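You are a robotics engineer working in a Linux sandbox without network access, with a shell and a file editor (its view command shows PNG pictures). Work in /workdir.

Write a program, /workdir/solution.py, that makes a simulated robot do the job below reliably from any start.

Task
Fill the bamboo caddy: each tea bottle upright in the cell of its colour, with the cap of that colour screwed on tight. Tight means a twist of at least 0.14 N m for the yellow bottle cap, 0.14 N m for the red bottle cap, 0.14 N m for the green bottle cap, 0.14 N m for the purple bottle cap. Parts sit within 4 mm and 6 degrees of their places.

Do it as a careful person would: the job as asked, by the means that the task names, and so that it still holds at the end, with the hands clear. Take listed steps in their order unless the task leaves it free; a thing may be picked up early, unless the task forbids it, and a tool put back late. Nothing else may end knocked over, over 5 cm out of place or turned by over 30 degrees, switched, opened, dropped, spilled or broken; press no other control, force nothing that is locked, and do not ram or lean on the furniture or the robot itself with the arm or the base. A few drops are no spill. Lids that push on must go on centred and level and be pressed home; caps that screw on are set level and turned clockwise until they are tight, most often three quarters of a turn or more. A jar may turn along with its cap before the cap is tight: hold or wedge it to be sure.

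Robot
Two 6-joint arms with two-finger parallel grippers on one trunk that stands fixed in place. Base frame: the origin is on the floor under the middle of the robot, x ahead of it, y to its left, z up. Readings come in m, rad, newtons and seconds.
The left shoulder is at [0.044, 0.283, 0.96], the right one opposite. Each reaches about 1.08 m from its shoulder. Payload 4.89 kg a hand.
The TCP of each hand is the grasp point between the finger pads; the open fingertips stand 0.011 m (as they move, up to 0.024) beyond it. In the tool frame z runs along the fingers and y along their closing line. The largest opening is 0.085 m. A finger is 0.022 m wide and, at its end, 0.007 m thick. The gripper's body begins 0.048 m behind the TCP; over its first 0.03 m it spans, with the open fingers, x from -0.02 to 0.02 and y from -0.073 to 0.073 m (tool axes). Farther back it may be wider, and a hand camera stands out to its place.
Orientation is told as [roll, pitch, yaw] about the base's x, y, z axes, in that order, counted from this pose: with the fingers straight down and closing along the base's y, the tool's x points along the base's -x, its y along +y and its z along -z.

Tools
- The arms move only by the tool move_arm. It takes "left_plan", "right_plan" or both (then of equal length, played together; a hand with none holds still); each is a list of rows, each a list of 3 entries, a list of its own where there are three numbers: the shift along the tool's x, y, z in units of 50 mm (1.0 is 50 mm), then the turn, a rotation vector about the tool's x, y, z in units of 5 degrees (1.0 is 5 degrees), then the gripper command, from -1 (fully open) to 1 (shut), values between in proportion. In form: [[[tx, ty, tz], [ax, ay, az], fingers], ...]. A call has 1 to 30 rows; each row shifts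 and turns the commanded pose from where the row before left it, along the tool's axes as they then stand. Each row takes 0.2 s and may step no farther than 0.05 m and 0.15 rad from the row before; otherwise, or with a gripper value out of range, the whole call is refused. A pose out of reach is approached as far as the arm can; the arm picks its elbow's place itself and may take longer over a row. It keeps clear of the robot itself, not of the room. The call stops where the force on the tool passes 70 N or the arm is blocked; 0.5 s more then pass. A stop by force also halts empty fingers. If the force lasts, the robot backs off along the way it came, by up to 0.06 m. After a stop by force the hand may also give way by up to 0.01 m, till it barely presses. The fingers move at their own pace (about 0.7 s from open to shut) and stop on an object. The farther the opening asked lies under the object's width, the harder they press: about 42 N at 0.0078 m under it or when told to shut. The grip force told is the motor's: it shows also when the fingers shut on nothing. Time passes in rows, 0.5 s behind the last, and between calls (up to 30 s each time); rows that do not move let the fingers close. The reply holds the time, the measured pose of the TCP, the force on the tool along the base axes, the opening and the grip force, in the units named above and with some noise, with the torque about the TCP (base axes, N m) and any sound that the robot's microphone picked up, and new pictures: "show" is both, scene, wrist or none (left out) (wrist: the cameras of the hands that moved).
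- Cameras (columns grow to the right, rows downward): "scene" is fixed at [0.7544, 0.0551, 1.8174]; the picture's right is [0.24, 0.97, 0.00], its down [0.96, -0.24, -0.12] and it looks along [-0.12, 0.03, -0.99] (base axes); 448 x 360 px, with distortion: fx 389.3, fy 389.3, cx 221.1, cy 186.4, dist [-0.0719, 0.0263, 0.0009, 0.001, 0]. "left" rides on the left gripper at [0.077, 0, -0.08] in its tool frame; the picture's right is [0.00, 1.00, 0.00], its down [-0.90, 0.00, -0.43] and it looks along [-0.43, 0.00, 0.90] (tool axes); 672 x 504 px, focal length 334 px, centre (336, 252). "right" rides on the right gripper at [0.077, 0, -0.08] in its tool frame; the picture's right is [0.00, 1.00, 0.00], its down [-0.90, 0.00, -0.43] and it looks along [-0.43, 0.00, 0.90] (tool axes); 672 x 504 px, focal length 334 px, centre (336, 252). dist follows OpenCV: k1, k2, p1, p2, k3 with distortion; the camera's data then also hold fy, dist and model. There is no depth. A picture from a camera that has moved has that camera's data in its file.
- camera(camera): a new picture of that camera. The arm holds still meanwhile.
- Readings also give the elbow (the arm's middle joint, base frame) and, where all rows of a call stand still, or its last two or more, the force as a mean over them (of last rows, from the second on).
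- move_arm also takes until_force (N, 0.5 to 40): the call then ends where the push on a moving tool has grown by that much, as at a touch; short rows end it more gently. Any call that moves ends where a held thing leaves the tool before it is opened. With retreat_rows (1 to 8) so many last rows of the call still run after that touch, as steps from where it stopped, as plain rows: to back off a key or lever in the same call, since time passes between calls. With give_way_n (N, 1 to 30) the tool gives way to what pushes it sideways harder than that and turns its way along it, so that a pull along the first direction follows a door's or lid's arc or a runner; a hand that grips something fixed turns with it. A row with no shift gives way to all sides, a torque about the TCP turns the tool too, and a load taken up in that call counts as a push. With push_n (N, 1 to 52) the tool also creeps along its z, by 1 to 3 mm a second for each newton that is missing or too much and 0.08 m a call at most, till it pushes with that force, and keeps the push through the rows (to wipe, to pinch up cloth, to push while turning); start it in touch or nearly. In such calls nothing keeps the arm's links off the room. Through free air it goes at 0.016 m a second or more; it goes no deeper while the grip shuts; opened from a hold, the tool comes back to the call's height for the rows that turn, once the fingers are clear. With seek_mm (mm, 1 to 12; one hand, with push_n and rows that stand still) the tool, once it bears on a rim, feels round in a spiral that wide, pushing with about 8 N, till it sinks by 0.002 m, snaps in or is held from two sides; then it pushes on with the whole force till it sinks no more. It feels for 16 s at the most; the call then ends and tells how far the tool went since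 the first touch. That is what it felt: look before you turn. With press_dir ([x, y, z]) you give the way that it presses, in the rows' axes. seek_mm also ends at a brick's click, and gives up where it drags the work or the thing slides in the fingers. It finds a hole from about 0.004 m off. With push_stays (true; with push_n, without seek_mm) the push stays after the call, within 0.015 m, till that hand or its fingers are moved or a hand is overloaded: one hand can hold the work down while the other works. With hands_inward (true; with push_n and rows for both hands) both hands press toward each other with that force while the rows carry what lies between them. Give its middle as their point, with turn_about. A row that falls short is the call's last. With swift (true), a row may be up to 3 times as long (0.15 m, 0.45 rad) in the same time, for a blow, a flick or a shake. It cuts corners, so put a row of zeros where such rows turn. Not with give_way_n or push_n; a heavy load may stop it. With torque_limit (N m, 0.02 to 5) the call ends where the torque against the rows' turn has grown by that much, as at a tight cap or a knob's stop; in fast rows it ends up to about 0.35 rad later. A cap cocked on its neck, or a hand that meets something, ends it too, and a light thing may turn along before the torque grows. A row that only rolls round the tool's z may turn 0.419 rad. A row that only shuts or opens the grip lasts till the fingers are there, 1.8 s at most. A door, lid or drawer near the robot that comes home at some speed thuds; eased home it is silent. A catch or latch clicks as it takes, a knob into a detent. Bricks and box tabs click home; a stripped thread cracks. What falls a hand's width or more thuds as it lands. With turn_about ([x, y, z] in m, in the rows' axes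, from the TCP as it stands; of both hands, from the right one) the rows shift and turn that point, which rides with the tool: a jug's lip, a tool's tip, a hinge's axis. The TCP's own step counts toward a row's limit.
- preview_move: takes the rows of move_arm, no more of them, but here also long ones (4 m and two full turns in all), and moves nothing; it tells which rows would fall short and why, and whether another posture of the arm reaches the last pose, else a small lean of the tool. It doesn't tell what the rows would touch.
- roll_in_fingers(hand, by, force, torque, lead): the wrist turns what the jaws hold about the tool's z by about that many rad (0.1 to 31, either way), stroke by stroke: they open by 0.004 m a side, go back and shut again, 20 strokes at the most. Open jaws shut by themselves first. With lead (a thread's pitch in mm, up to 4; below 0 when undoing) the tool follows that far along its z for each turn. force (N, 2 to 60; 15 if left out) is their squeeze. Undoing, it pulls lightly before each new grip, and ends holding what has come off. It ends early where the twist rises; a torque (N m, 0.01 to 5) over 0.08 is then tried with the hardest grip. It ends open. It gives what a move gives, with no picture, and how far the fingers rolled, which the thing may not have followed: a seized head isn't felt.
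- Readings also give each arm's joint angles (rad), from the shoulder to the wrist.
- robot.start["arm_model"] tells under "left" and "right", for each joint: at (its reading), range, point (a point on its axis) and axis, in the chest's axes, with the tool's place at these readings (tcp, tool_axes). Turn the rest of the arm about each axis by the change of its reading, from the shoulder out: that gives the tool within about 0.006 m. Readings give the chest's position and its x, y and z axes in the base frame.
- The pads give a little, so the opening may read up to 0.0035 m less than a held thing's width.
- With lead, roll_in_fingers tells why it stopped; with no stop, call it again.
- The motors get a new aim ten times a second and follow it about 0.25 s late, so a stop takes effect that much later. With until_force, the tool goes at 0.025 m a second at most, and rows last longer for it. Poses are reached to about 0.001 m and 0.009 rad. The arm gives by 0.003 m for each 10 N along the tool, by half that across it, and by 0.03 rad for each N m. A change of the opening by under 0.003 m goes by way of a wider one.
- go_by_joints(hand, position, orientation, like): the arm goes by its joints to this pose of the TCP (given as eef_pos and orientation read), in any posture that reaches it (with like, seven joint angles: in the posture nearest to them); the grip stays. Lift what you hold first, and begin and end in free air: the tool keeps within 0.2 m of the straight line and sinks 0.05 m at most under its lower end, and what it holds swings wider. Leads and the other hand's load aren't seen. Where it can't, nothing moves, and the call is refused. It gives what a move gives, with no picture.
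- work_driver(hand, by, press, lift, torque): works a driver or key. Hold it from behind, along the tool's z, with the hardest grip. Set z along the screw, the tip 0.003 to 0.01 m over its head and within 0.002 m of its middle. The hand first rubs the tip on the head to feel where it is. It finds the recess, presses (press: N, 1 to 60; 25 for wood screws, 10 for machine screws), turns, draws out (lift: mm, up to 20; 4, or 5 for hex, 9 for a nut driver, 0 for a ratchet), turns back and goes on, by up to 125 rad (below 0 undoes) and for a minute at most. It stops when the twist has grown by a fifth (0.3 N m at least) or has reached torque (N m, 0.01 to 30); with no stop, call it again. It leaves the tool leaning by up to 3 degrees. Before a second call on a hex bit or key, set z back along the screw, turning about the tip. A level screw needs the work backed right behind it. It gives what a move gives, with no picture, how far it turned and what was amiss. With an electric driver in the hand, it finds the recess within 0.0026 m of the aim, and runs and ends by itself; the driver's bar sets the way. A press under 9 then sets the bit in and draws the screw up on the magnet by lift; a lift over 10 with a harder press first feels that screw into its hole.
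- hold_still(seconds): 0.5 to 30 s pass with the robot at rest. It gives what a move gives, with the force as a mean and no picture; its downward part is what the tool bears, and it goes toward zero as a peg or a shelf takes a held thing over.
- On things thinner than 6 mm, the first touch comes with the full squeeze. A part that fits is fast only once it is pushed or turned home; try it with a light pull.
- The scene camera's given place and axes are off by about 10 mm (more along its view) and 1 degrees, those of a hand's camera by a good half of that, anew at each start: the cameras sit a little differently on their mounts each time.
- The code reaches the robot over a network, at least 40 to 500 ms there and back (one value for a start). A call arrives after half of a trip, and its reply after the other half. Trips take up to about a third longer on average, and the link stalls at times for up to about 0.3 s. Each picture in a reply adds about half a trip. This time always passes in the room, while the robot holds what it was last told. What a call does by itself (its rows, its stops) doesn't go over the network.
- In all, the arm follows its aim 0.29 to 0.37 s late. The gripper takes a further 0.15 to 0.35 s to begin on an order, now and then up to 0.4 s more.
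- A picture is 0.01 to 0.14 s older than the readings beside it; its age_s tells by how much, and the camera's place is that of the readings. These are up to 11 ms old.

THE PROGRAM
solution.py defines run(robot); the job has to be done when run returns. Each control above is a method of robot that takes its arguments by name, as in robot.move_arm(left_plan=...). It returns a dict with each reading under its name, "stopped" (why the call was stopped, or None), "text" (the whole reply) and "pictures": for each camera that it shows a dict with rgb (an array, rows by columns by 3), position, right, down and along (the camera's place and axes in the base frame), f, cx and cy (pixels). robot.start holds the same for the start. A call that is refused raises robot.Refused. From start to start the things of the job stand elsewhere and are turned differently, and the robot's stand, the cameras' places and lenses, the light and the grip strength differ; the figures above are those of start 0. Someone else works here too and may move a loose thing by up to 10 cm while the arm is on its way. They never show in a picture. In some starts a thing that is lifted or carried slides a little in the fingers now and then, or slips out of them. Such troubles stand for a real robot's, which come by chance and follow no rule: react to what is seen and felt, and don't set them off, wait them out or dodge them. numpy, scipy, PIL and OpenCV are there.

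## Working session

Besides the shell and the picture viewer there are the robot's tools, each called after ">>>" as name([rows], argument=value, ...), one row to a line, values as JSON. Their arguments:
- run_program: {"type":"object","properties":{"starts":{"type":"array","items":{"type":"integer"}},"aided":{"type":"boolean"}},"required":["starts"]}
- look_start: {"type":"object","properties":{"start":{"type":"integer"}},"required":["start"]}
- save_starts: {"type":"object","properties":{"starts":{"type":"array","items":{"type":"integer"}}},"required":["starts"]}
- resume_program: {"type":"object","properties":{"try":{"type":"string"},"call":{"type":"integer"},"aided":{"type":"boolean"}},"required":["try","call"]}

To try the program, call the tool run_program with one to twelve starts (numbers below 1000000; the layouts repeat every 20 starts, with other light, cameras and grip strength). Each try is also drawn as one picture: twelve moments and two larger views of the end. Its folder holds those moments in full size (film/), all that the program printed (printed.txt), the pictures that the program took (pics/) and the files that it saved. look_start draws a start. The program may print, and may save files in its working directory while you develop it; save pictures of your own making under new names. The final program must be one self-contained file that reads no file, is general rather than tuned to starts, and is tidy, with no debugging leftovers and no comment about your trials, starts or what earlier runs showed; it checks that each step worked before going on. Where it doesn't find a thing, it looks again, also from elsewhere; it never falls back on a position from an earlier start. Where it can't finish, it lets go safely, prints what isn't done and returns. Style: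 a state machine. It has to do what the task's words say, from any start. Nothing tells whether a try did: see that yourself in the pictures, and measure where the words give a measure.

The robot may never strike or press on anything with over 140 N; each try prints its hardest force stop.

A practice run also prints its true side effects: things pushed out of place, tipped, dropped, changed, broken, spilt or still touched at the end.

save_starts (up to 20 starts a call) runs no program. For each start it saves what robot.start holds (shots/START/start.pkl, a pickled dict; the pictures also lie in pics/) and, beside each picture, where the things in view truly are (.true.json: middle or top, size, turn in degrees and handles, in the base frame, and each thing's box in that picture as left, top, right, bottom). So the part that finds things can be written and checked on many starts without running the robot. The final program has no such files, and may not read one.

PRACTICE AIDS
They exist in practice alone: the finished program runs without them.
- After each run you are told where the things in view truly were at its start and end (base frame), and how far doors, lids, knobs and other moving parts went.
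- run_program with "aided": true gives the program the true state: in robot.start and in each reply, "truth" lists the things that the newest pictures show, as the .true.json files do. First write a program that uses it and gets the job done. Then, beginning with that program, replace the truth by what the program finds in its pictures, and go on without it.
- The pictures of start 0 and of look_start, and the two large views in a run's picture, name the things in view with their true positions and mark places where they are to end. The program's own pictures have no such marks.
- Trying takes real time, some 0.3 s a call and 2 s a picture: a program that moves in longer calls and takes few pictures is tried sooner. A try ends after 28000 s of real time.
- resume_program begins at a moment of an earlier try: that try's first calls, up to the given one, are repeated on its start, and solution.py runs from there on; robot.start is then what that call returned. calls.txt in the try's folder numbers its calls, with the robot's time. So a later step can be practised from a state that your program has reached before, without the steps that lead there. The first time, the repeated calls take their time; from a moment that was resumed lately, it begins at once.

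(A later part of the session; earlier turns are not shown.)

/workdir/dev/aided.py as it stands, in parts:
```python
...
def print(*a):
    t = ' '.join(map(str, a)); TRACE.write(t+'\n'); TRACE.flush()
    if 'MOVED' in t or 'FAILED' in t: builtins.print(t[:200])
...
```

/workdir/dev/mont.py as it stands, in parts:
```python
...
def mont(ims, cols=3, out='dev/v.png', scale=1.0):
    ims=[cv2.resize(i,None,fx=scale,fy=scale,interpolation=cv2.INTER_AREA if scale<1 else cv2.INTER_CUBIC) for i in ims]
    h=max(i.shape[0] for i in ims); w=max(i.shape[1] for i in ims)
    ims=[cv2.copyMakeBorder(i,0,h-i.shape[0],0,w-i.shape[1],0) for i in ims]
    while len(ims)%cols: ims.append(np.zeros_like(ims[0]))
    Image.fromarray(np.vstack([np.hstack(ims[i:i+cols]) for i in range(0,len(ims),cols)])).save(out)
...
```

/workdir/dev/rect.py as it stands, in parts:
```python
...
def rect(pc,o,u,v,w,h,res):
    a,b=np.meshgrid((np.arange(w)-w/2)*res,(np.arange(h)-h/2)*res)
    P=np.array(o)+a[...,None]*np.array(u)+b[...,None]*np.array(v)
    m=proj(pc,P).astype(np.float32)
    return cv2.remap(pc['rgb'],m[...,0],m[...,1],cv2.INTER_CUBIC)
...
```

```bash
cd /workdir && cat dev/mont.py dev/rect.py && cat shots/0/pics/000_scene.true.json | head -80 && cat shots/0/pics/000_scene.json
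```

```text
import sys, numpy as np, cv2
from PIL import Image
def mont(ims, cols=3, out='dev/v.png', scale=1.0):
    ims=[cv2.resize(i,None,fx=scale,fy=scale,interpolation=cv2.INTER_AREA if scale<1 else cv2.INTER_CUBIC) for i in ims]
    h=max(i.shape[0] for i in ims); w=max(i.shape[1] for i in ims)
    ims=[cv2.copyMakeBorder(i,0,h-i.shape[0],0,w-i.shape[1],0) for i in ims]
    while len(ims)%cols: ims.append(np.zeros_like(ims[0]))
    Image.fromarray(np.vstack([np.hstack(ims[i:i+cols]) for i in range(0,len(ims),cols)])).save(out)
if __name__=='__main__':
    mont([np.array(Image.open(f).convert('RGB')) for f in sys.argv[3:]],int(sys.argv[1]),scale=float(sys.argv[2]))
import pickle,sys,numpy as np,cv2
sys.path.insert(0,'dev')
from mont import *
def proj(pc,P):
    d=P-pc['position']; z=d@pc['along']
    return np.stack([pc['cx']+pc['f']*(d@pc['right'])/z,pc['cy']+pc['f']*(d@pc['down'])/z],-1)
def rect(pc,o,u,v,w,h,res):
    a,b=np.meshgrid((np.arange(w)-w/2)*res,(np.arange(h)-h/2)*res)
    P=np.array(o)+a[...,None]*np.array(u)+b[...,None]*np.array(v)
    m=proj(pc,P).astype(np.float32)
    return cv2.remap(pc['rgb'],m[...,0],m[...,1],cv2.INTER_CUBIC)
if __name__=='__main__':
    L=pickle.load(open('runs/004_start0/log.pkl','rb'))
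    y=np.radians(-116); u=[np.cos(y),np.sin(y),0]; v=[np.sin(y),-np.cos(y),0]
    ims=[]
    for i in (3,7):
        im=rect(L[i]['r']['pictures'][L[i]['hand']],[0.768,0.039,0.852],u,v,1600,450,0.0002)
        for k in range(0,1600,50): im[:8,k]=255
        for k in range(25,450,50): im[k,:8]=255
        ims.append(im)
    mont(ims,1)
{"time_s": 0.0, "things": [{"name": "bamboo bottle caddy", "centre": [0.768, 0.039, 0.826], "size": [0.28, 0.068, 0.052], "yaw": -116.0, "tilt": 0, "foot_top_z": [0.8, 0.852], "box": [148, 230, 266, 281]}, {"name": "chrysanthemum tea bottle", "centre": [0.798, 0.273, 0.872], "size": [0.048, 0.048, 0.128], "yaw": -74.0, "tilt": 0, "foot_top_z": [0.808, 0.936], "box": [288, 229, 320, 256]}, {"name": "hawthorn tea bottle", "centre": [0.686, 0.337, 0.872], "size": [0.048, 0.048, 0.128], "yaw": -82.0, "tilt": 0, "foot_top_z": [0.808, 0.936], "box": [300, 177, 332, 205]}, {"name": "mint tea bottle", "centre": [0.7, 0.261, 0.872], "size": [0.048, 0.048, 0.128], "yaw": 24.0, "tilt": 0, "foot_top_z": [0.808, 0.936], "box": [272, 190, 304, 218]}, {"name": "mulberry tea bottle", "centre": [0.78, 0.357, 0.872], "size": [0.048, 0.048, 0.128], "yaw": -82.0, "tilt": 0, "foot_top_z": [0.808, 0.936], "box": [317, 213, 352, 238]}, {"name": "yellow bottle cap", "centre": [0.7, -0.195, 0.817], "size": [0.041, 0.041, 0.018], "yaw": -76.0, "tilt": 0, "foot_top_z": [0.808, 0.825], "box": [102, 244, 120, 260]}, {"name": "red bottle cap", "centre": [0.795, -0.228, 0.817], "size": [0.041, 0.041, 0.018], "yaw": 102.0, "tilt": 0, "foot_top_z": [0.808, 0.825], "box": [97, 284, 115, 302]}, {"name": "green bottle cap", "centre": [0.774, -0.177, 0.817], "size": [0.041, 0.041, 0.018], "yaw": -76.0, "tilt": 0, "foot_top_z": [0.808, 0.825], "box": [114, 271, 133, 288]}, {"name":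 "purple bottle cap", "centre": [0.718, -0.269, 0.817], "size": [0.041, 0.041, 0.018], "yaw": -76.0, "tilt": 0, "foot_top_z": [0.808, 0.825], "box": [74, 258, 93, 276]}, {"name": "cap board", "centre": [0.746, -0.223, 0.805], "size": [0.15, 0.15, 0.011], "yaw": -76.0, "tilt": 0, "foot_top_z": [0.8, 0.811], "box": [65, 233, 145, 314]}, {"name": "bottle board", "centre": [0.742, 0.305, 0.805], "size": [0.166, 0.19, 0.011], "yaw": -78.0, "tilt": 0, "foot_top_z": [0.8, 0.811], "box": [259, 171, 350, 266]}]}{"position": [0.7544, 0.0551, 1.8174], "right": [0.2444, 0.9697, 0.0], "down": [0.9625, -0.2426, -0.1213], "along": [-0.1176, 0.0296, -0.9926], "f": 389.3, "cx": 221.1, "cy": 186.4, "fy": 389.3, "dist": [-0.0719, 0.0263, 0.0009, 0.001, 0], "model": "radial", "age_s": 0.088}
```

```bash
cd /workdir && python -c "
import sys,pickle; sys.path.insert(0,'dev')
from mont import *
ims=[]
for d in ['011_start21','011_start30','012_start22','012_start23','012_start25','012_start26','012_start33','012_start35','012_start36','012_start39']:
    L=pickle.load(open(f'runs/{d}/log.pkl','rb')); ims.append(L[0]['pic']['rgb']); print(d,len(L),L[0]['pic']['position'],L[0]['pic']['along'],L[0]['pic']['f'],L[0]['pic']['rgb'].shape)
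mont(ims,4)
print(L[0]['pic'].keys(), L[1]['pic'].keys())
"
```

```text
011_start21 61 [ 0.7494 -0.0796  1.8209] [-0.1657  0.0922 -0.9819] 416.1 (360, 448, 3)
011_start30 79 [0.8594 0.0371 1.7964] [-0.1799 -0.0421 -0.9828] 371.8 (360, 448, 3)
012_start22 79 [0.7367 0.129  1.8552] [-0.071  -0.053  -0.9961] 337.0 (360, 448, 3)
012_start23 59 [0.854 0.195 1.761] [-0.2969 -0.1514 -0.9428] 384.3 (360, 448, 3)
012_start25 64 [0.6995 0.2081 1.825 ] [-0.0921 -0.0981 -0.9909] 306.7 (360, 448, 3)
012_start26 69 [0.9674 0.2379 1.7482] [-0.3655 -0.1976 -0.9096] 355.0 (360, 448, 3)
012_start33 76 [ 0.6177 -0.2759  1.7696] [ 0.0798  0.3412 -0.9366] 312.7 (360, 448, 3)
012_start35 61 [0.6205 0.2028 1.8179] [-0.0327 -0.1431 -0.9892] 309.4 (360, 448, 3)
012_start36 64 [0.7563 0.1921 1.7921] [-0.1872 -0.0787 -0.9792] 406.4 (360, 448, 3)
012_start39 81 [0.6542 0.1441 1.8499] [ 0.0638 -0.0467 -0.9969] 324.1 (360, 448, 3)
dict_keys(['position', 'right', 'down', 'along', 'f', 'cx', 'cy', 'fy', 'dist', 'model', 'age_s', 'rgb']) dict_keys(['position', 'right', 'down', 'along', 'f', 'cx', 'cy', 'age_s', 'rgb'])
```

View /workdir/dev/v.png

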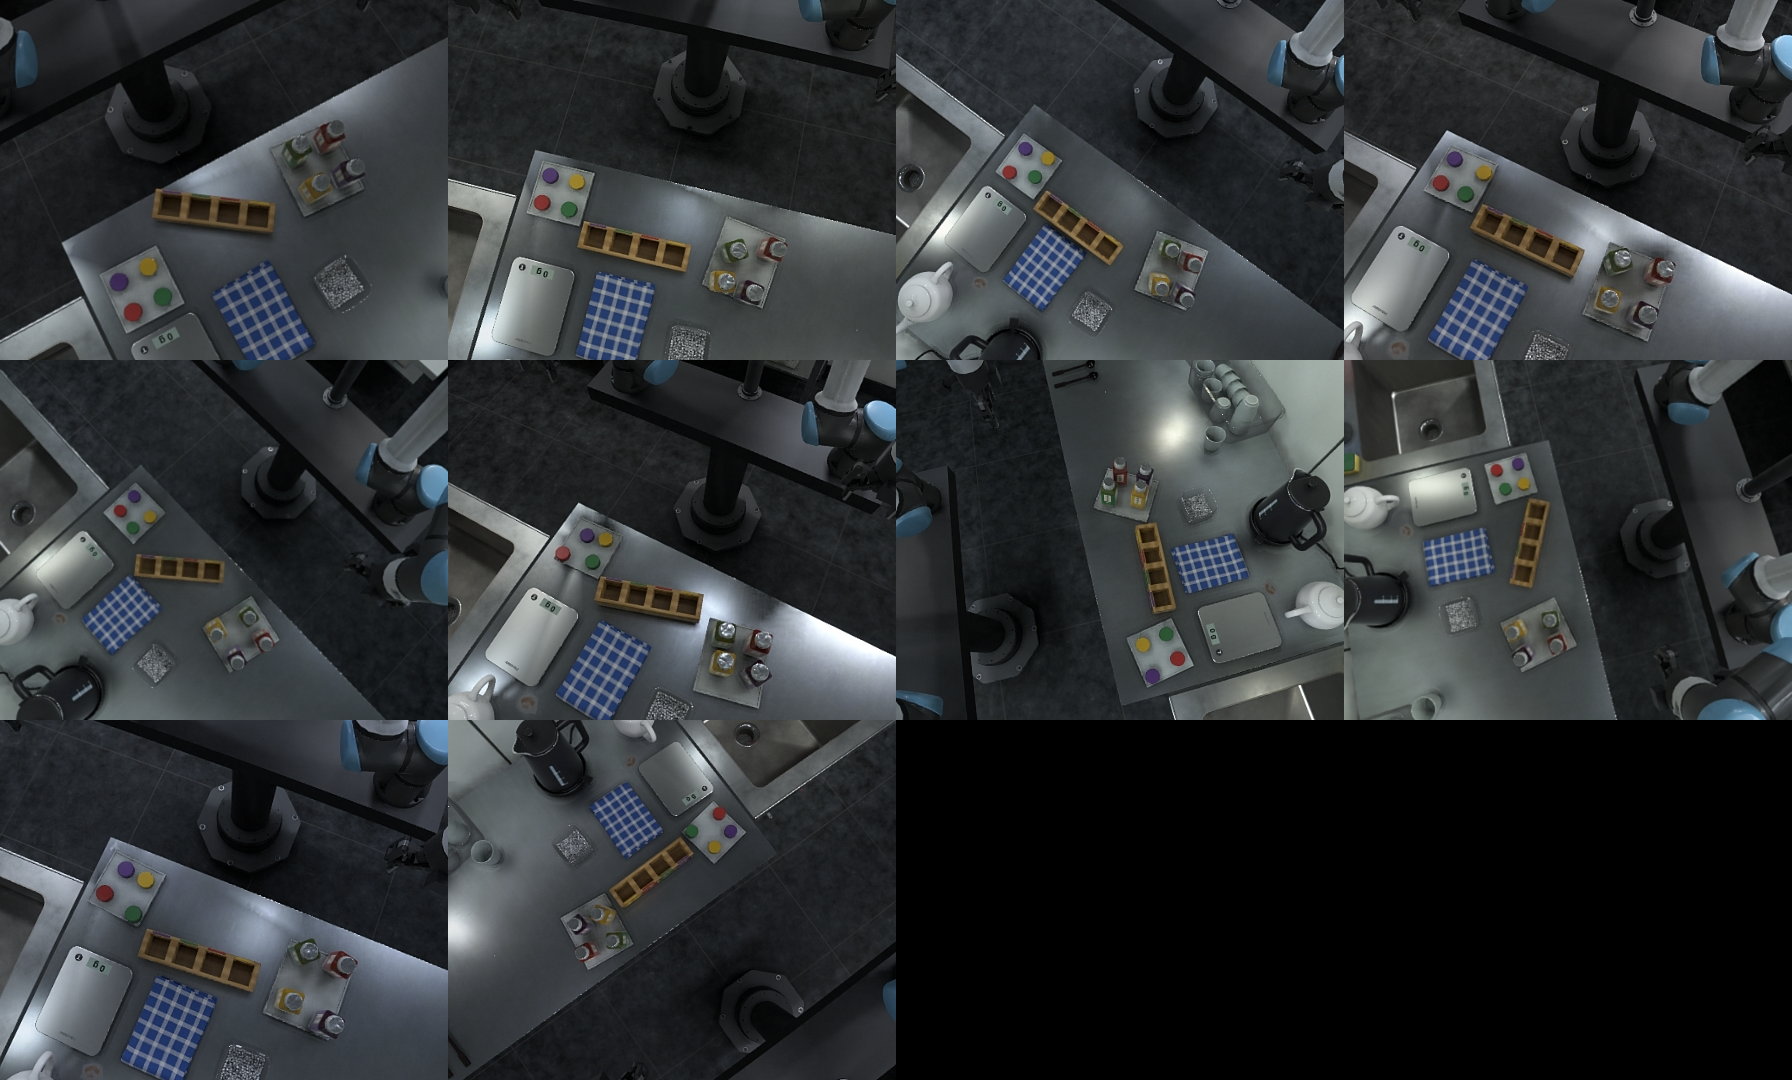

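```bash
cd /workdir && python -c "
import sys,pickle; sys.path.insert(0,'dev')
from mont import *
L=pickle.load(open(f'runs/012_start26/log.pkl','rb'))
print([(i,l['hand'][0],l['tag']) for i,l in enumerate(L)])
mont([l['pic']['rgb'] for l in L[1:17]],4,scale=0.7)
"
```

```text
[(0, 's', 'parked'), (1, 'r', 'calib'), (2, 'r', 'calib'), (3, 'r', 'calib'), (4, 'r', 'calib'), (5, 'l', 'calib'), (6, 'l', 'calib'), (7, 'l', 'calib'), (8, 'l', 'calib'), (9, 'l', 'see'), (10, 'l', 'hover'), (11, 'l', 'lifted'), (12, 'l', 'carry'), (13, 'l', 'overcell'), (14, 'l', 'seated'), (15, 'l', 'see'), (16, 'l', 'hover'), (17, 'l', 'lifted'), (18, 'l', 'carry'), (19, 'l', 'overcell'), (20, 'l', 'seated'), (21, 'l', 'see'), (22, 'l', 'hover'), (23, 'l', 'lifted'), (24, 'l', 'carry'), (25, 'l', 'overcell'), (26, 'l', 'seated'), (27, 'l', 'see'), (28, 'l', 'hover'), (29, 'l', 'lifted'), (30, 'l', 'carry'), (31, 'l', 'overcell'), (32, 'l', 'seated'), (33, 's', 'bottles in'), (34, 'r', 'see'), (35, 'r', 'hover'), (36, 'r', 'lifted'), (37, 'r', 'relay'), (38, 'r', 'relayed'), (39, 'l', 'see'), (40, 'l', 'hover'), (41, 'l', 'lifted'), (42, 'l', 'neck'), (43, 'l', 'overneck'), (44, 'l', 'capped'), (45, 'r', 'see'), (46, 'r', 'hover'), (47, 'r', 'lifted'), (48, 'r', 'relay'), (49, 'r', 'relayed'), (50, 'l', 'see'), (51, 'l', 'hover'), (52, 'l', 'lifted'), (53, 'l', 'neck'), (54, 'l', 'overneck'), (55, 'l', 'capped'), (56, 'r', 'see'), (57, 'r', 'hover'), (58, 'r', 'lifted'), (59, 'r', 'neck'), (60, 'r', 'overneck'), (61, 'r', 'capped'), (62, 'r', 'see'), (63, 'r', 'hover'), (64, 'r', 'lifted'), (65, 'r', 'neck'), (66, 'r', 'overneck'), (67, 'r', 'capped'), (68, 's', 'end')]
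```

View /workdir/dev/v.png

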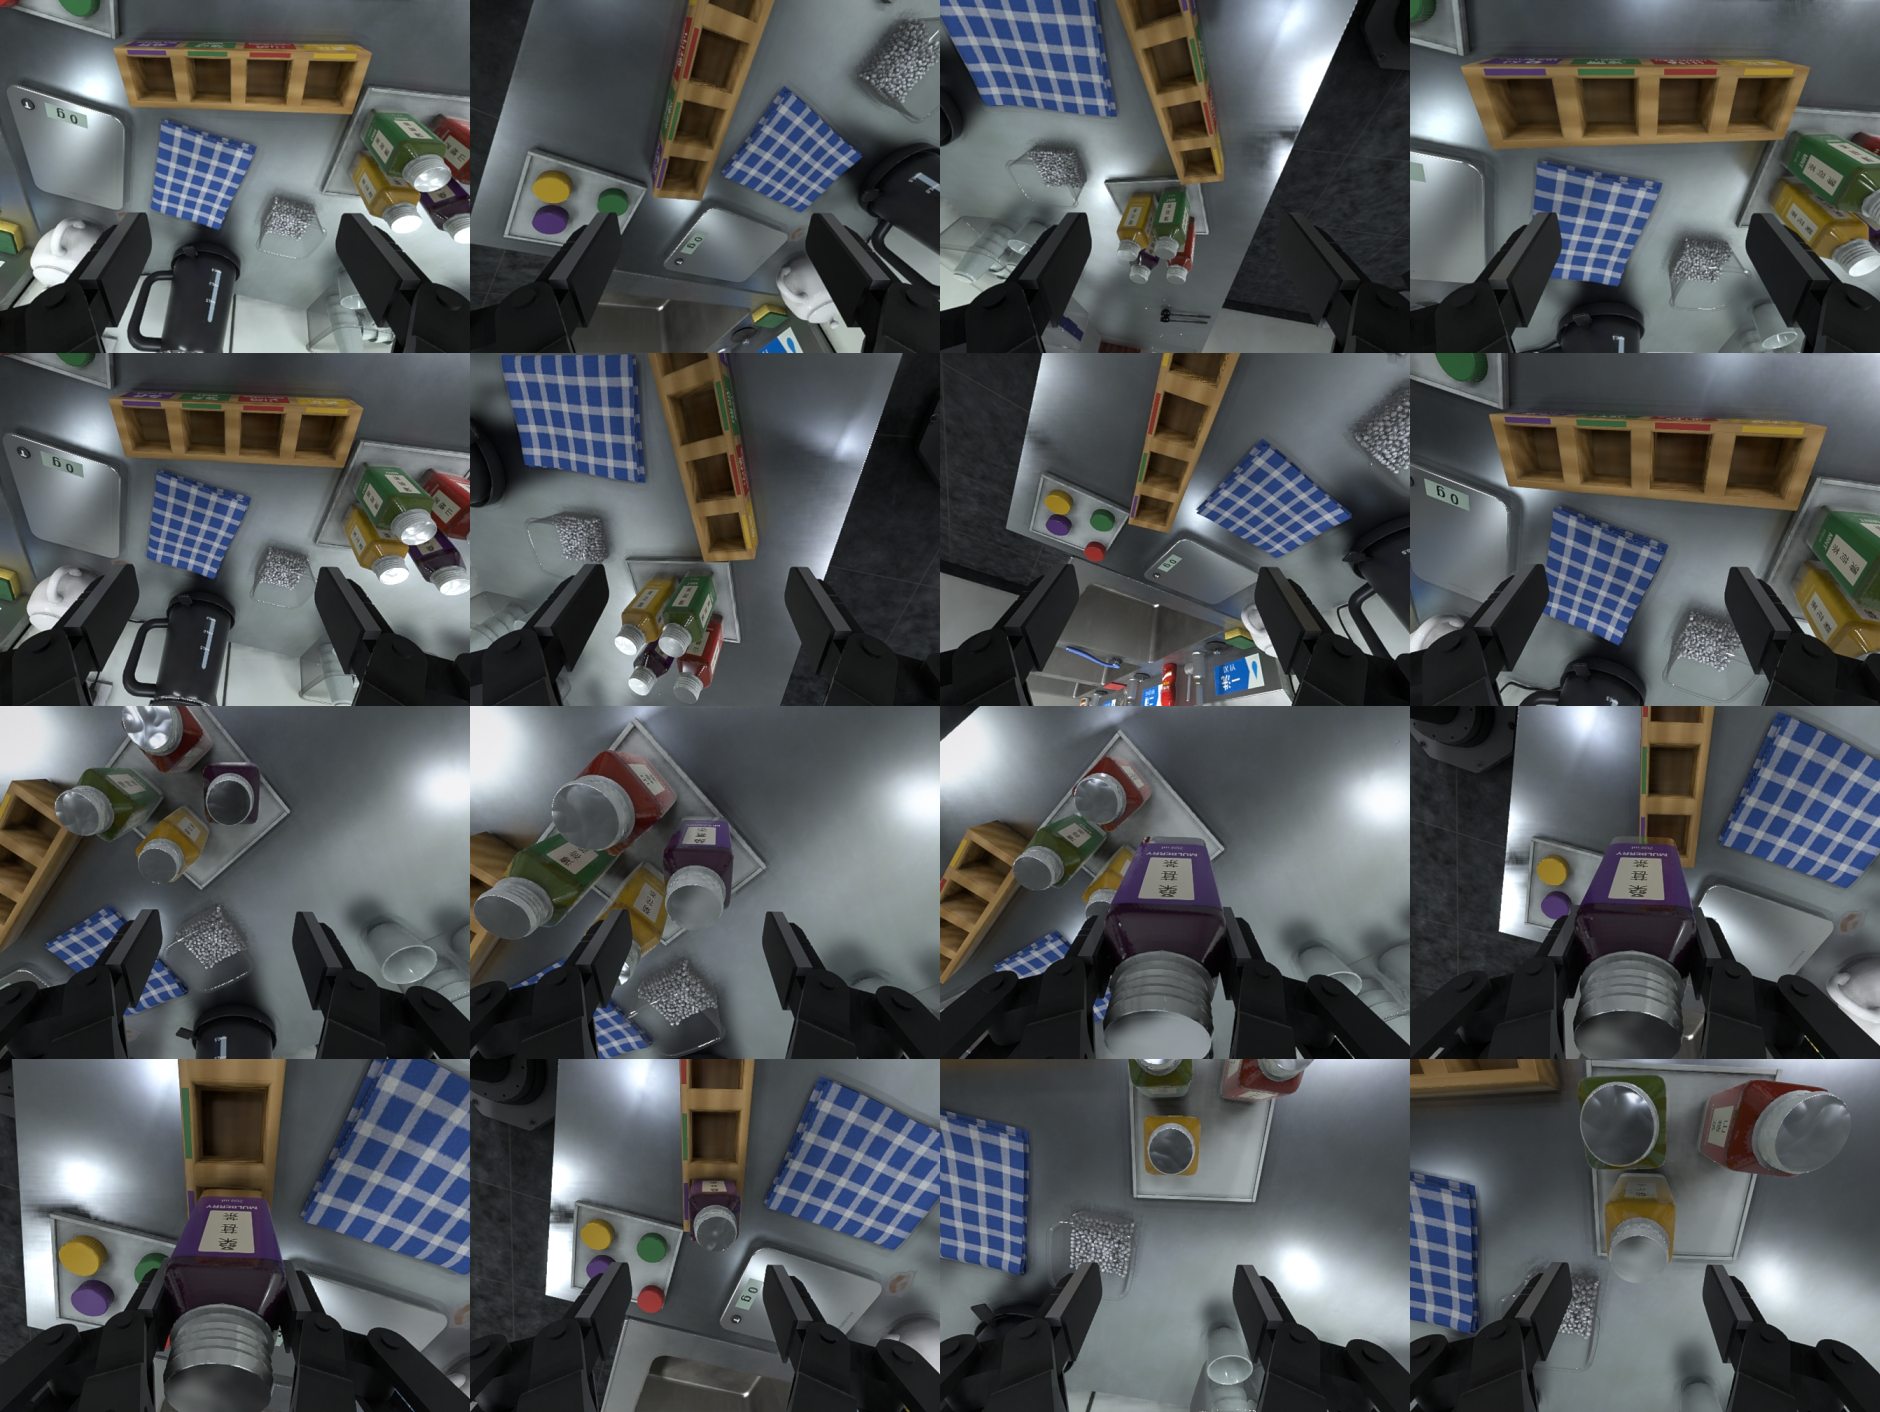

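```bash
cd /workdir && for d in 012_start33 012_start35 012_start39; do echo == $d; grep -B3 -A2 MOVED runs/$d/trace.txt | cut -c1-230; done; echo; grep -B8 -A3 FAILED runs/012_start25/trace.txt | cut -c1-250; grep -B2 -A2 MOVED runs/011_start21/printed.txt | cut -c1-230
```

```text
== 012_start33
 241.5 l park       [0.4503 0.4188 1.1325] -0.0 e [ 0.3 -1.2  2.5] [ 0.3 -0.1 -0.1] F [-0.3, -0.3, -0.5] [-0.01, 0.01, -0.02] 0.0664 0.1 
   pick yellow bottle cap {'name': 'yellow bottle cap', 'centre': [0.704, -0.243, 0.817], 'size': [0.041, 0.041, 0.018], 'yaw': -81.0, 'tilt': 0, 'foot_top_z': [0.808, 0.825]} clear 0.0236
 245.6 r see        [ 0.7249 -0.2408  0.9917] 0.06 e [0.9 0.9 1.7] [ 0.1 -0.3 -0.2] F [-0.1, 0.1, 0.6] [0.01, 0.04, 0.01] 0.0585 0.0 
   MOVED yellow bottle cap [0.704, -0.243, 0.817] -81.0 -> [0.733, -0.25, 0.817] -83.0 0
 248.1 r hover      [ 0.7024 -0.2426  0.8577] 0.06 e [-1.6  0.4 -2.3] [ 0.1 -0.1 -0.1] F [0.0, 0.6, -0.3] [0.02, 0.01, 0.01] 0.0585 0.1 
 250.2 r            [ 0.7021 -0.2429  0.9907] 0.06 e [-1.9  0.1  0.7] [ 0.1 -0.1 -0.1] F [-1.2, 0.4, -0.7] [-0.01, 0.02, 0.01] 0.0585 0.0 
== 012_start35
 155.8 l park       [0.4488 0.4192 1.1287] 0.0 e [-1.2 -0.8 -1.3] [-0.4  0.2  0.2] F [-0.3, -0.7, -0.2] [0.03, -0.04, 0.01] 0.0666 0.0 
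   pick yellow bottle cap {'name': 'yellow bottle cap', 'centre': [0.668, -0.192, 0.817], 'size': [0.041, 0.041, 0.018], 'yaw': -86.0, 'tilt': 0, 'foot_top_z': [0.808, 0.825]} clear 0.0124
 159.9 r see        [ 0.6887 -0.1891  0.9895] 0.15 e [ 0.9 -0.1 -0.5] [-0.1 -0.3 -0. ] F [0.3, 0.3, -0.4] [0.01, 0.0, -0.03] 0.0583 0.1 
   MOVED yellow bottle cap [0.668, -0.192, 0.817] -86.0 -> [0.689, -0.214, 0.817] -86.0 0
 162.3 r hover      [ 0.6674 -0.192   0.8595] 0.15 e [-0.6  0.  -0.5] [-0.   0.2 -0.1] F [-0.1, 0.1, -0.1] [0.01, 0.01, -0.02] 0.0583 0.0 
 164.3 r            [ 0.6686 -0.1928  0.9909] 0.15 e [ 0.6 -0.8  0.9] [-0.   0.2 -0. ] F [-0.2, -0.9, -0.1] [0.03, -0.04, 0.02] 0.0583 0.1 
== 012_start39
 479.4 l park       [0.4529 0.4223 1.1292] -0.01 e [ 2.9  2.3 -0.8] [ 0.1  0.2 -0.6] F [-0.3, 0.2, -0.3] [0.03, -0.02, 0.0] 0.0561 0.0 
   pick purple bottle cap {'name': 'purple bottle cap', 'centre': [0.797, -0.202, 0.817], 'size': [0.041, 0.041, 0.018], 'yaw': -81.0, 'tilt': 0, 'foot_top_z': [0.808, 0.825]} clear 0.0852
 483.8 r see        [ 0.8168 -0.1991  0.9884] 0.12 e [-0.1  0.6 -1.6] [-0.1  0.1  0.1] F [0.2, -1.0, 0.1] [-0.03, -0.02, -0.02] 0.0585 0.0 
   MOVED purple bottle cap [0.797, -0.202, 0.817] -81.0 -> [0.851, -0.185, 0.817] -88.0 0
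 486.3 r hover      [ 0.7961 -0.2019  0.8591] 0.12 e [-0.9  0.1 -0.9] [-0.1  0.1  0.1] F [-0.7, 0.4, -0.8] [-0.01, -0.04, 0.01] 0.0585 0.2 
 488.4 r            [ 0.7965 -0.2011  0.9898] 0.12 e [-0.5  0.9 -0.2] [-0.1 -0.   0. ] F [0.2, -0.1, 0.5] [0.0, 0.0, 0.03] 0.0587 0.2 

  76.3 l hover      [0.8032 0.3936 0.971 ] -0.26 e [ 1.2  0.6 -0. ] [ 0.3  0.  -0. ] F [-0.5, 0.1, 0.0] [0.02, 0.0, -0.01] 0.0657 0.1 
  77.5 l settle     [0.8023 0.393  0.9709] -0.26 e [ 0.3  0.  -0.1] [-0.3  0.1  0. ] F [0.4, 0.1, -0.4] [-0.02, 0.0, -0.01] 0.0657 0.0 
  81.3 l down       [0.8015 0.3924 0.8978] -0.26 e [-0.5 -0.6  0.8] [-0.2  0.   0. ] F [-0.3, 0.5, -0.1] [-0.01, -0.04, 0.0] 0.0657 0.1 
  83.2 l close      [0.8013 0.3928 0.898 ] -0.26 e [-0.5  0.   0.7] [-0.2 -0.1  0. ] F [0.9, 0.1, 0.2] [-0.01, 0.02, 0.01] 0.048 27.1 
  85.3 l lifted     [0.8027 0.3928 1.0189] -0.26 e [  0.7  -0.2 -21.1] [ 0.   0.1 -0. ] F [1.0, 0.5, -0.2] [0.01, 0.04, 0.0] 0.0003 22.2 stopped in row 8 (left hand): the held thing left the tool; the comman
   held {'name': 'mulberry tea bottle', 'centre': [0.812, 0.389, 0.872], 'size': [0.048, 0.048, 0.128], 'yaw': -105.0, 'tilt': 0, 'foot_top_z': [0.808, 0.936]} [-0.0103 -0.0013  0.1469]
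  87.5 l lost       [0.8015 0.3926 1.1001] -0.26 e [-1.2 -0.2  0.1] [ 0.1 -0.3  0. ] F [-0.7, -1.2, -0.5] [-0.01, -0.02, 0.03] 0.0853 0.1 
  91.1 l park       [0.4507 0.4191 1.1287] 0.0 e [ 0.7 -0.9 -1.3] [ 0.1 -0.3  0.1] F [0.0, -0.1, 0.3] [0.0, 0.02, 0.0] 0.0853 0.0 
FAILED lost at lift 91.1 {'name': 'mulberry tea bottle', 'centre': [0.812, 0.389, 0.872], 'yaw': -105.0, 'tilt': 0, 'foot_top_z': [0.808, 0.936]}
   pick mulberry tea bottle {'name': 'mulberry tea bottle', 'centre': [0.812, 0.389, 0.872], 'size': [0.048, 0.048, 0.128], 'yaw': -105.0, 'tilt': 0, 'foot_top_z': [0.808, 0.936]} clear 0.021
  95.8 l see        [0.861  0.3759 1.0395] -0.26 e [ 0.7 -0.2 -0.5] [-0.1  0.2  0.1] F [0.0, 0.1, -0.3] [0.0, 0.01, -0.01] 0.0666 0.1 
  97.8 l hover      [0.8114 0.389  0.9711] -0.26 e [-0.6  0.   0.1] [-0.1  0.2  0.1] F [-0.2, -0.6, -0.6] [-0.02, 0.02, 0.02] 0.0666 0.0 
   pick red bottle cap {'name': 'red bottle cap', 'centre': [0.728, -0.305, 0.817], 'size': [0.041, 0.041, 0.018], 'yaw': -91.0, 'tilt': 0, 'foot_top_z': [0.808, 0.825]} clear 0.0165
 216.6 r see        [ 0.7453 -0.3056  0.9866] -0.04 e [-2.7 -0.1 -3.4] [ 0.   0.2 -0.5] F [-0.2, -0.2, -0.2] [-0.01, 0.04, 0.0] 0.0591 0.0 
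   MOVED red bottle cap [0.728, -0.305, 0.817] -91.0 -> [0.717, -0.276, 0.817] -93.0 0
 218.9 r hover      [ 0.7264 -0.3048  0.8583] -0.04 e [-1.6  0.2 -1.7] [ 0.   0.2 -0.3] F [-0.5, -0.1, 0.4] [0.03, 0.03, 0.02] 0.0591 0.0 
 220.8 r            [ 0.726  -0.3046  0.992 ] -0.04 e [-2.   0.4  2. ] [ 0.   0.2 -0.2] F [-0.4, 0.6, -1.2] [-0.01, -0.01, 0.0] 0.0591 0.0 
```

```bash
cd /workdir && python -c "
import sys,pickle; sys.path.insert(0,'dev')
from mont import *
ims=[]
for d in ['012_start22','012_start33','012_start36']:
    L=pickle.load(open(f'runs/{d}/log.pkl','rb'))
    H=[l for l in L if l['tag']=='hover' and l['hand']=='left'][:4]
    ims+=[l['pic']['rgb'][60:360,196:476] for l in H]
mont(ims,4,scale=1.6)
"
```

```text
(no output)
```

View /workdir/dev/v.png

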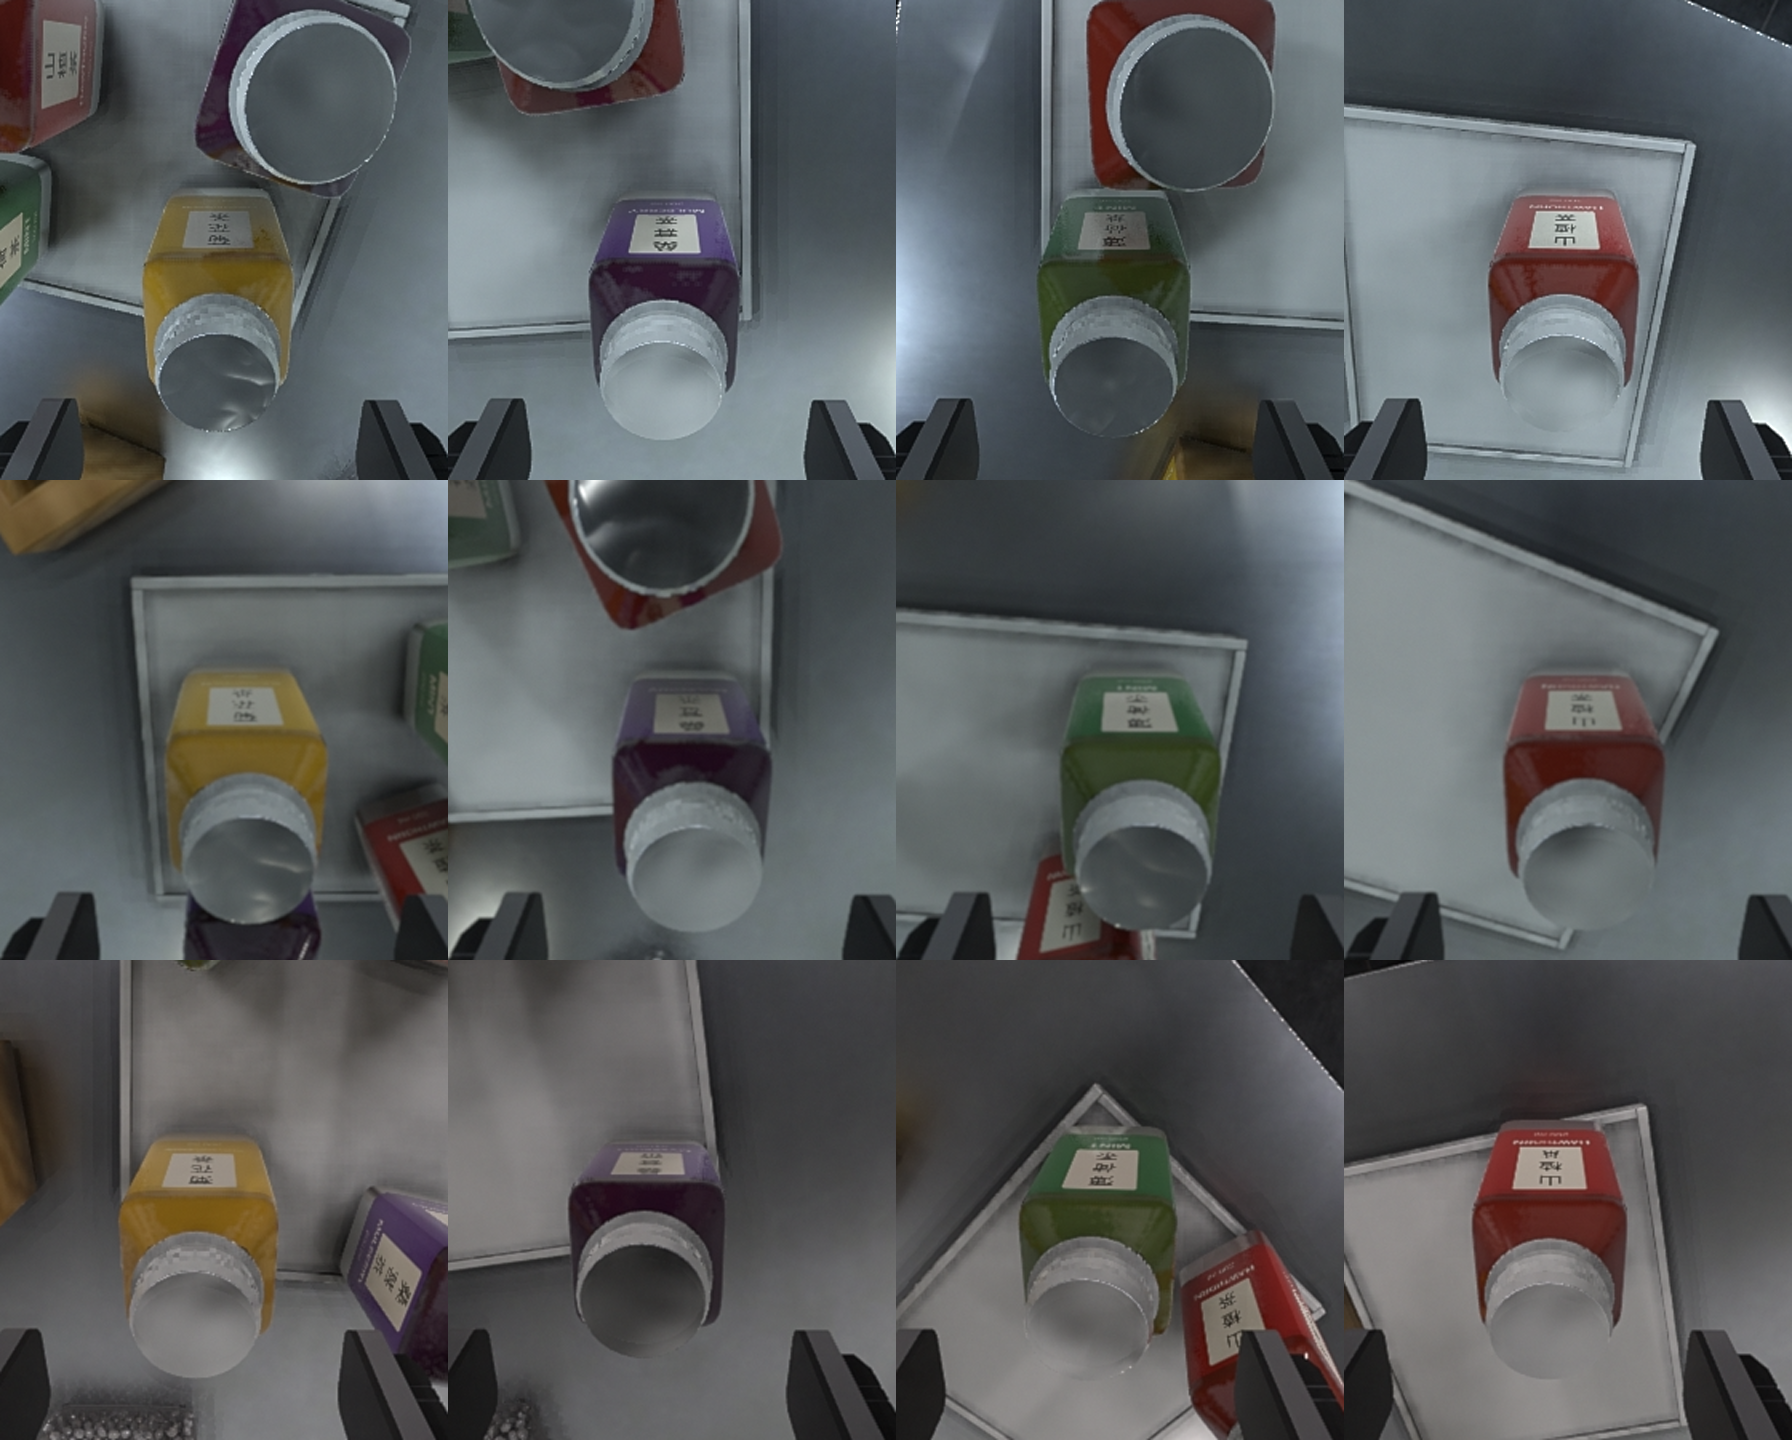

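```bash
cd /workdir && python -c "
import sys,pickle; sys.path.insert(0,'dev')
from rect import *
ims=[]
for d,i in [('012_start22',4),('012_start33',8),('012_start36',4),('011_start21',2),('012_start39',7)]:
    L=pickle.load(open(f'runs/{d}/log.pkl','rb')); l=L[i]; t=l['all']['bamboo bottle caddy']
    y=np.radians(t['yaw']); u=[np.cos(y),np.sin(y),0]; v=[np.sin(y),-np.cos(y),0]
    ims.append(rect(l['pic'],t['centre'][:2]+[0.852],u,v,1280,400,0.00025))
mont(ims,1,scale=0.9)
"
```

```text
(no output)
```

View /workdir/dev/v.png

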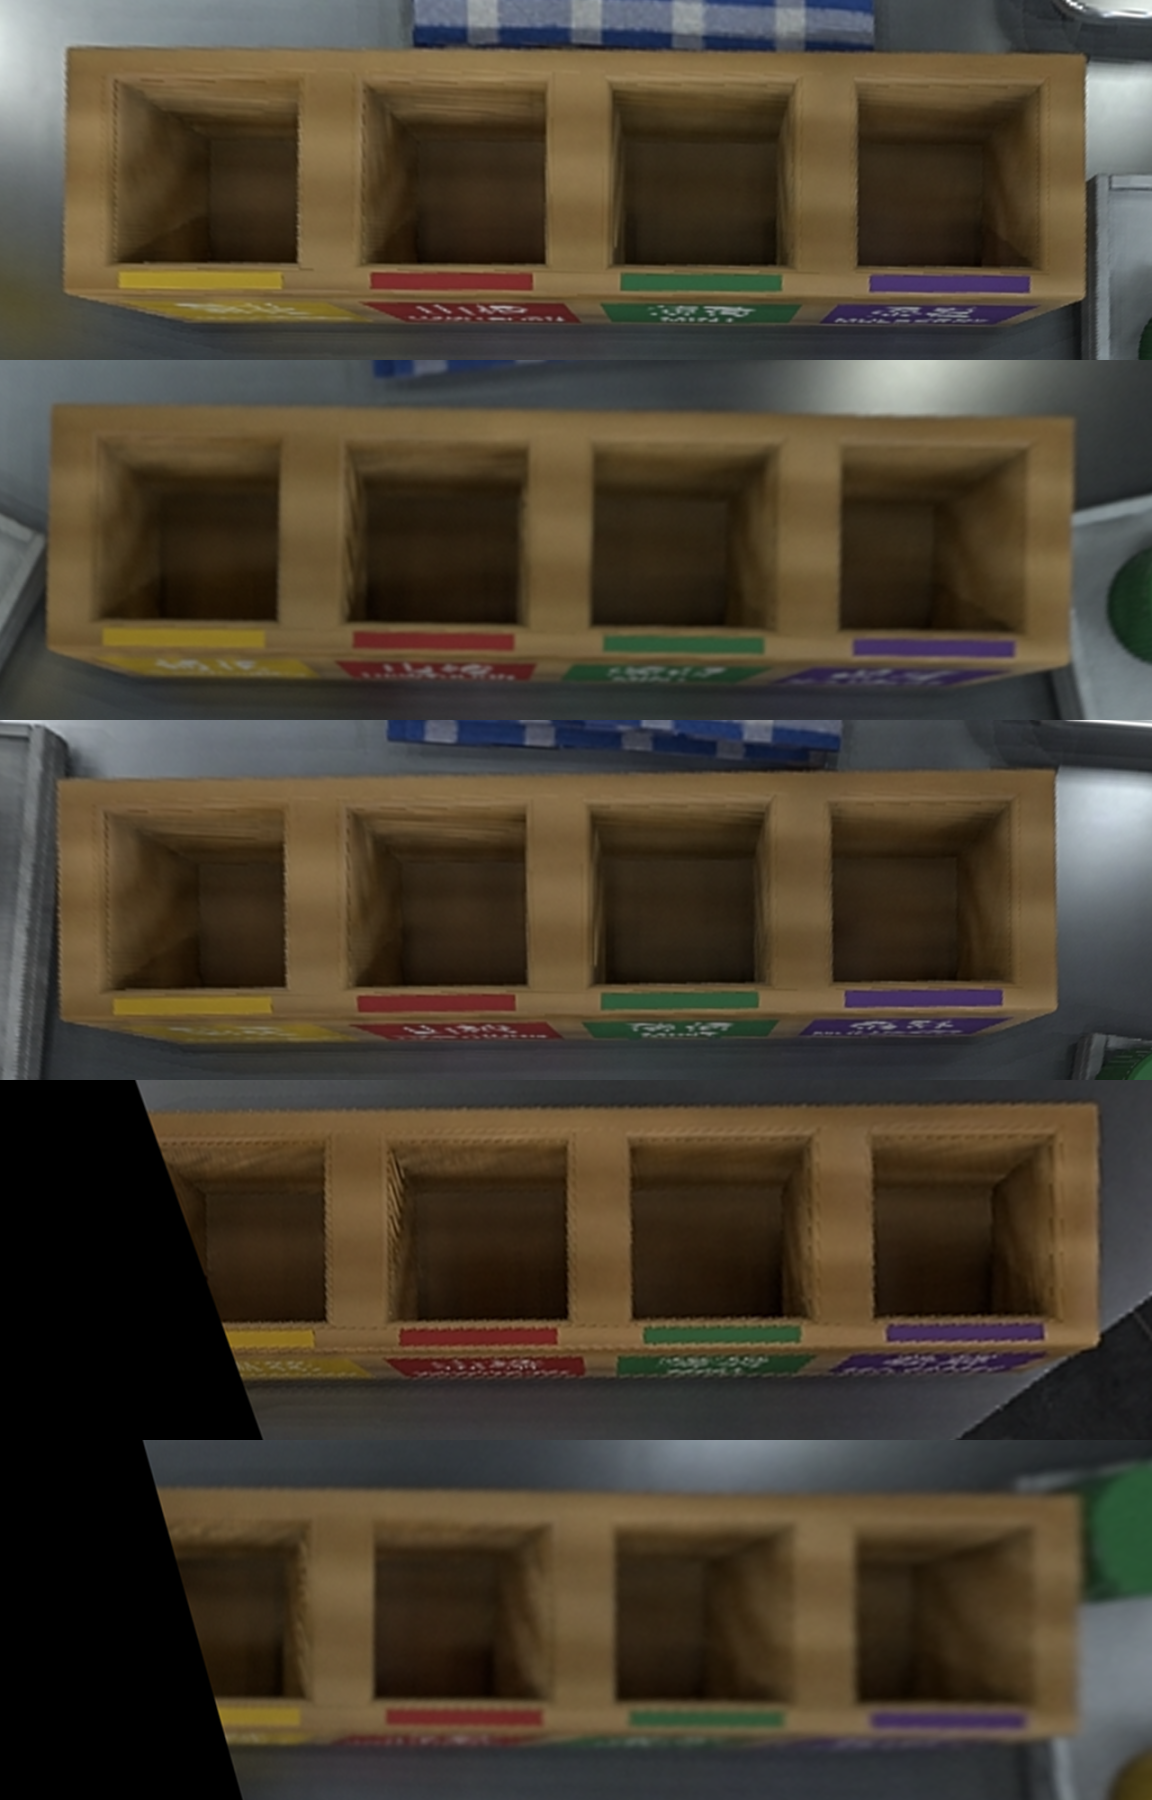

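```bash
cd /workdir && cat > dev/data.py <<'EOF'
import pickle, glob, math, numpy as np
from scipy.spatial.transform import Rotation as Rot
TEA = dict(yellow='chrysanthemum', red='hawthorn', green='mint', purple='mulberry')
RUNS = ['011_start21','011_start30','012_start22','012_start23','012_start25','012_start26','012_start33','012_start35','012_start36','012_start39']
def load(d): return pickle.load(open(f'/workdir/runs/{d}/log.pkl','rb'))
CADDY='bamboo bottle caddy'
def tool(l):
    h=l['hand']; r=l['r']
    return np.array(r[h+'_eef_pos']), Rot.from_euler('xyz', r[h+'_orientation']).as_matrix()@np.diag([-1.,1,-1])
EOF
python -c "
import sys; sys.path.insert(0,'dev')
from data import *
np.set_printoptions(precision=4,suppress=True,linewidth=200)
for d in RUNS[:3]:
    L=load(d)
    for l in L[1:9]:
        p,R=tool(l); pc=l['pic']; A=np.array([pc['right'],pc['down'],pc['along']]).T
        print(l['hand'],(pc['position']-p-R@[0.077,0,-0.08])*1000,(R.T@A)[:,2],(R.T@A)[:,0],pc['f'],pc['cx'],pc['cy'],pc['age_s'], l['r'][l['hand']+'_orientation'])
"
```

```text
right [-0.7712 -0.592   1.3378] [-0.4313  0.0017  0.9023] [ 0.0022  1.     -0.0008] 334.0 336.0 252.0 0.03 [0.15, -0.204, -0.641]
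right [-1.1544 -0.3827  1.0841] [-0.4285  0.0014  0.9036] [ 0.0008  1.     -0.0011] 334.0 336.0 252.0 0.024 [0.279, 0.103, -1.918]
right [-0.8901 -0.5159  1.2213] [-0.4315  0.0006  0.9022] [0.002  1.     0.0002] 334.0 336.0 252.0 0.028 [0.145, -0.303, 0.653]
right [-0.9188 -0.4721  1.3027] [-0.4319  0.0018  0.9018] [ 0.0019  1.     -0.0011] 334.0 336.0 252.0 0.032 [0.18, 0.009, -0.63]
left [ 0.7362  1.1576 -0.077 ] [-0.4321  0.0014  0.9018] [ 0.0019  1.     -0.0007] 334.0 336.0 252.0 0.045 [0.152, -0.197, -0.644]
left [0.4983 1.389  0.3347] [-0.4311 -0.0023  0.9023] [0.     1.     0.0025] 334.0 336.0 252.0 0.026 [-0.19, -0.234, 0.697]
left [ 0.3407  1.1116 -0.0714] [-0.4296  0.0026  0.903 ] [ 0.0012  1.     -0.0024] 334.0 336.0 252.0 0.03 [0.252, -0.229, -1.962]
left [ 0.6908  0.8354 -0.0527] [-0.4315  0.0029  0.9021] [ 0.0017  1.     -0.0025] 334.0 336.0 252.0 0.024 [-0.063, -0.169, -0.618]
right [1.4755 0.0085 1.6494] [-0.4323 -0.0004  0.9017] [0.0002 1.     0.0005] 334.0 336.0 252.0 0.089 [-0.005, -0.248, 0.016]
right [ 1.3264 -0.4225  1.492 ] [-0.4316  0.0018  0.902 ] [ 0.0002  1.     -0.0019] 334.0 336.0 252.0 0.086 [0.285, -0.082, -1.294]
right [ 0.9691 -0.1227  1.6807] [-0.4302 -0.0015  0.9027] [0.     1.0001 0.0015] 334.0 336.0 252.0 0.091 [-0.075, -0.33, 1.332]
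right [ 1.0592 -0.1398  1.6805] [-0.4309  0.0008  0.9023] [-0.      1.     -0.0008] 334.0 336.0 252.0 0.072 [0.148, -0.105, 0.009]
left [-1.4124 -0.6179  0.3038] [-0.4323 -0.0001  0.9017] [-0.0003  1.     -0.0001] 334.0 336.0 252.0 0.064 [-0.023, -0.283, 0.021]
left [-1.2158 -0.8615 -0.0243] [-0.4312 -0.0014  0.9023] [-0.0004  1.      0.0013] 334.0 336.0 252.0 0.075 [-0.295, -0.073, 1.332]
left [-1.1263 -0.8432  0.2142] [-0.4322  0.      0.9018] [-0.0011  0.9999 -0.0005] 334.0 336.0 252.0 0.076 [0.061, -0.326, -1.288]
left [-1.0551 -0.9618  0.4944] [-0.432  -0.0004  0.9018] [-0.0004  1.0001  0.0003] 334.0 336.0 252.0 0.084 [-0.168, -0.136, 0.03]
right [ 1.5083 -1.0715  2.2845] [-0.4307 -0.0009  0.9026] [-0.0007  1.      0.0006] 334.0 336.0 252.0 0.022 [0.011, -0.284, 0.014]
right [ 1.3074 -1.1475  2.1023] [-0.4303  0.001   0.9027] [-0.0005  1.     -0.0014] 334.0 336.0 252.0 0.029 [0.284, -0.086, -1.297]
right [ 1.5728 -1.177   2.1533] [-0.4297 -0.      0.903 ] [0.0001 1.     0.0001] 334.0 336.0 252.0 0.05 [-0.07, -0.33, 1.33]
right [ 1.5014 -1.1641  1.9778] [-0.4316 -0.0011  0.9021] [0.0001 1.     0.0013] 334.0 336.0 252.0 0.024 [0.164, -0.141, 0.002]
left [-1.7296 -0.0287  0.2491] [-0.4303 -0.0011  0.9027] [-0.0006  1.      0.001 ] 334.0 336.0 252.0 0.022 [-0.004, -0.248, 0.019]
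left [-1.6638  0.078  -0.1705] [-0.4299 -0.0004  0.9029] [0.     1.     0.0005] 334.0 336.0 252.0 0.052 [-0.293, -0.073, 1.332]
left [-1.6123 -0.0539  0.1207] [-0.4303 -0.0009  0.9027] [-0.0013  1.      0.0003] 334.0 336.0 252.0 0.041 [0.063, -0.328, -1.293]
left [-1.7441 -0.174  -0.04  ] [-0.4306  0.0002  0.9026] [-0.0005  1.     -0.0004] 334.0 336.0 252.0 0.047 [-0.154, -0.098, 0.026]
```

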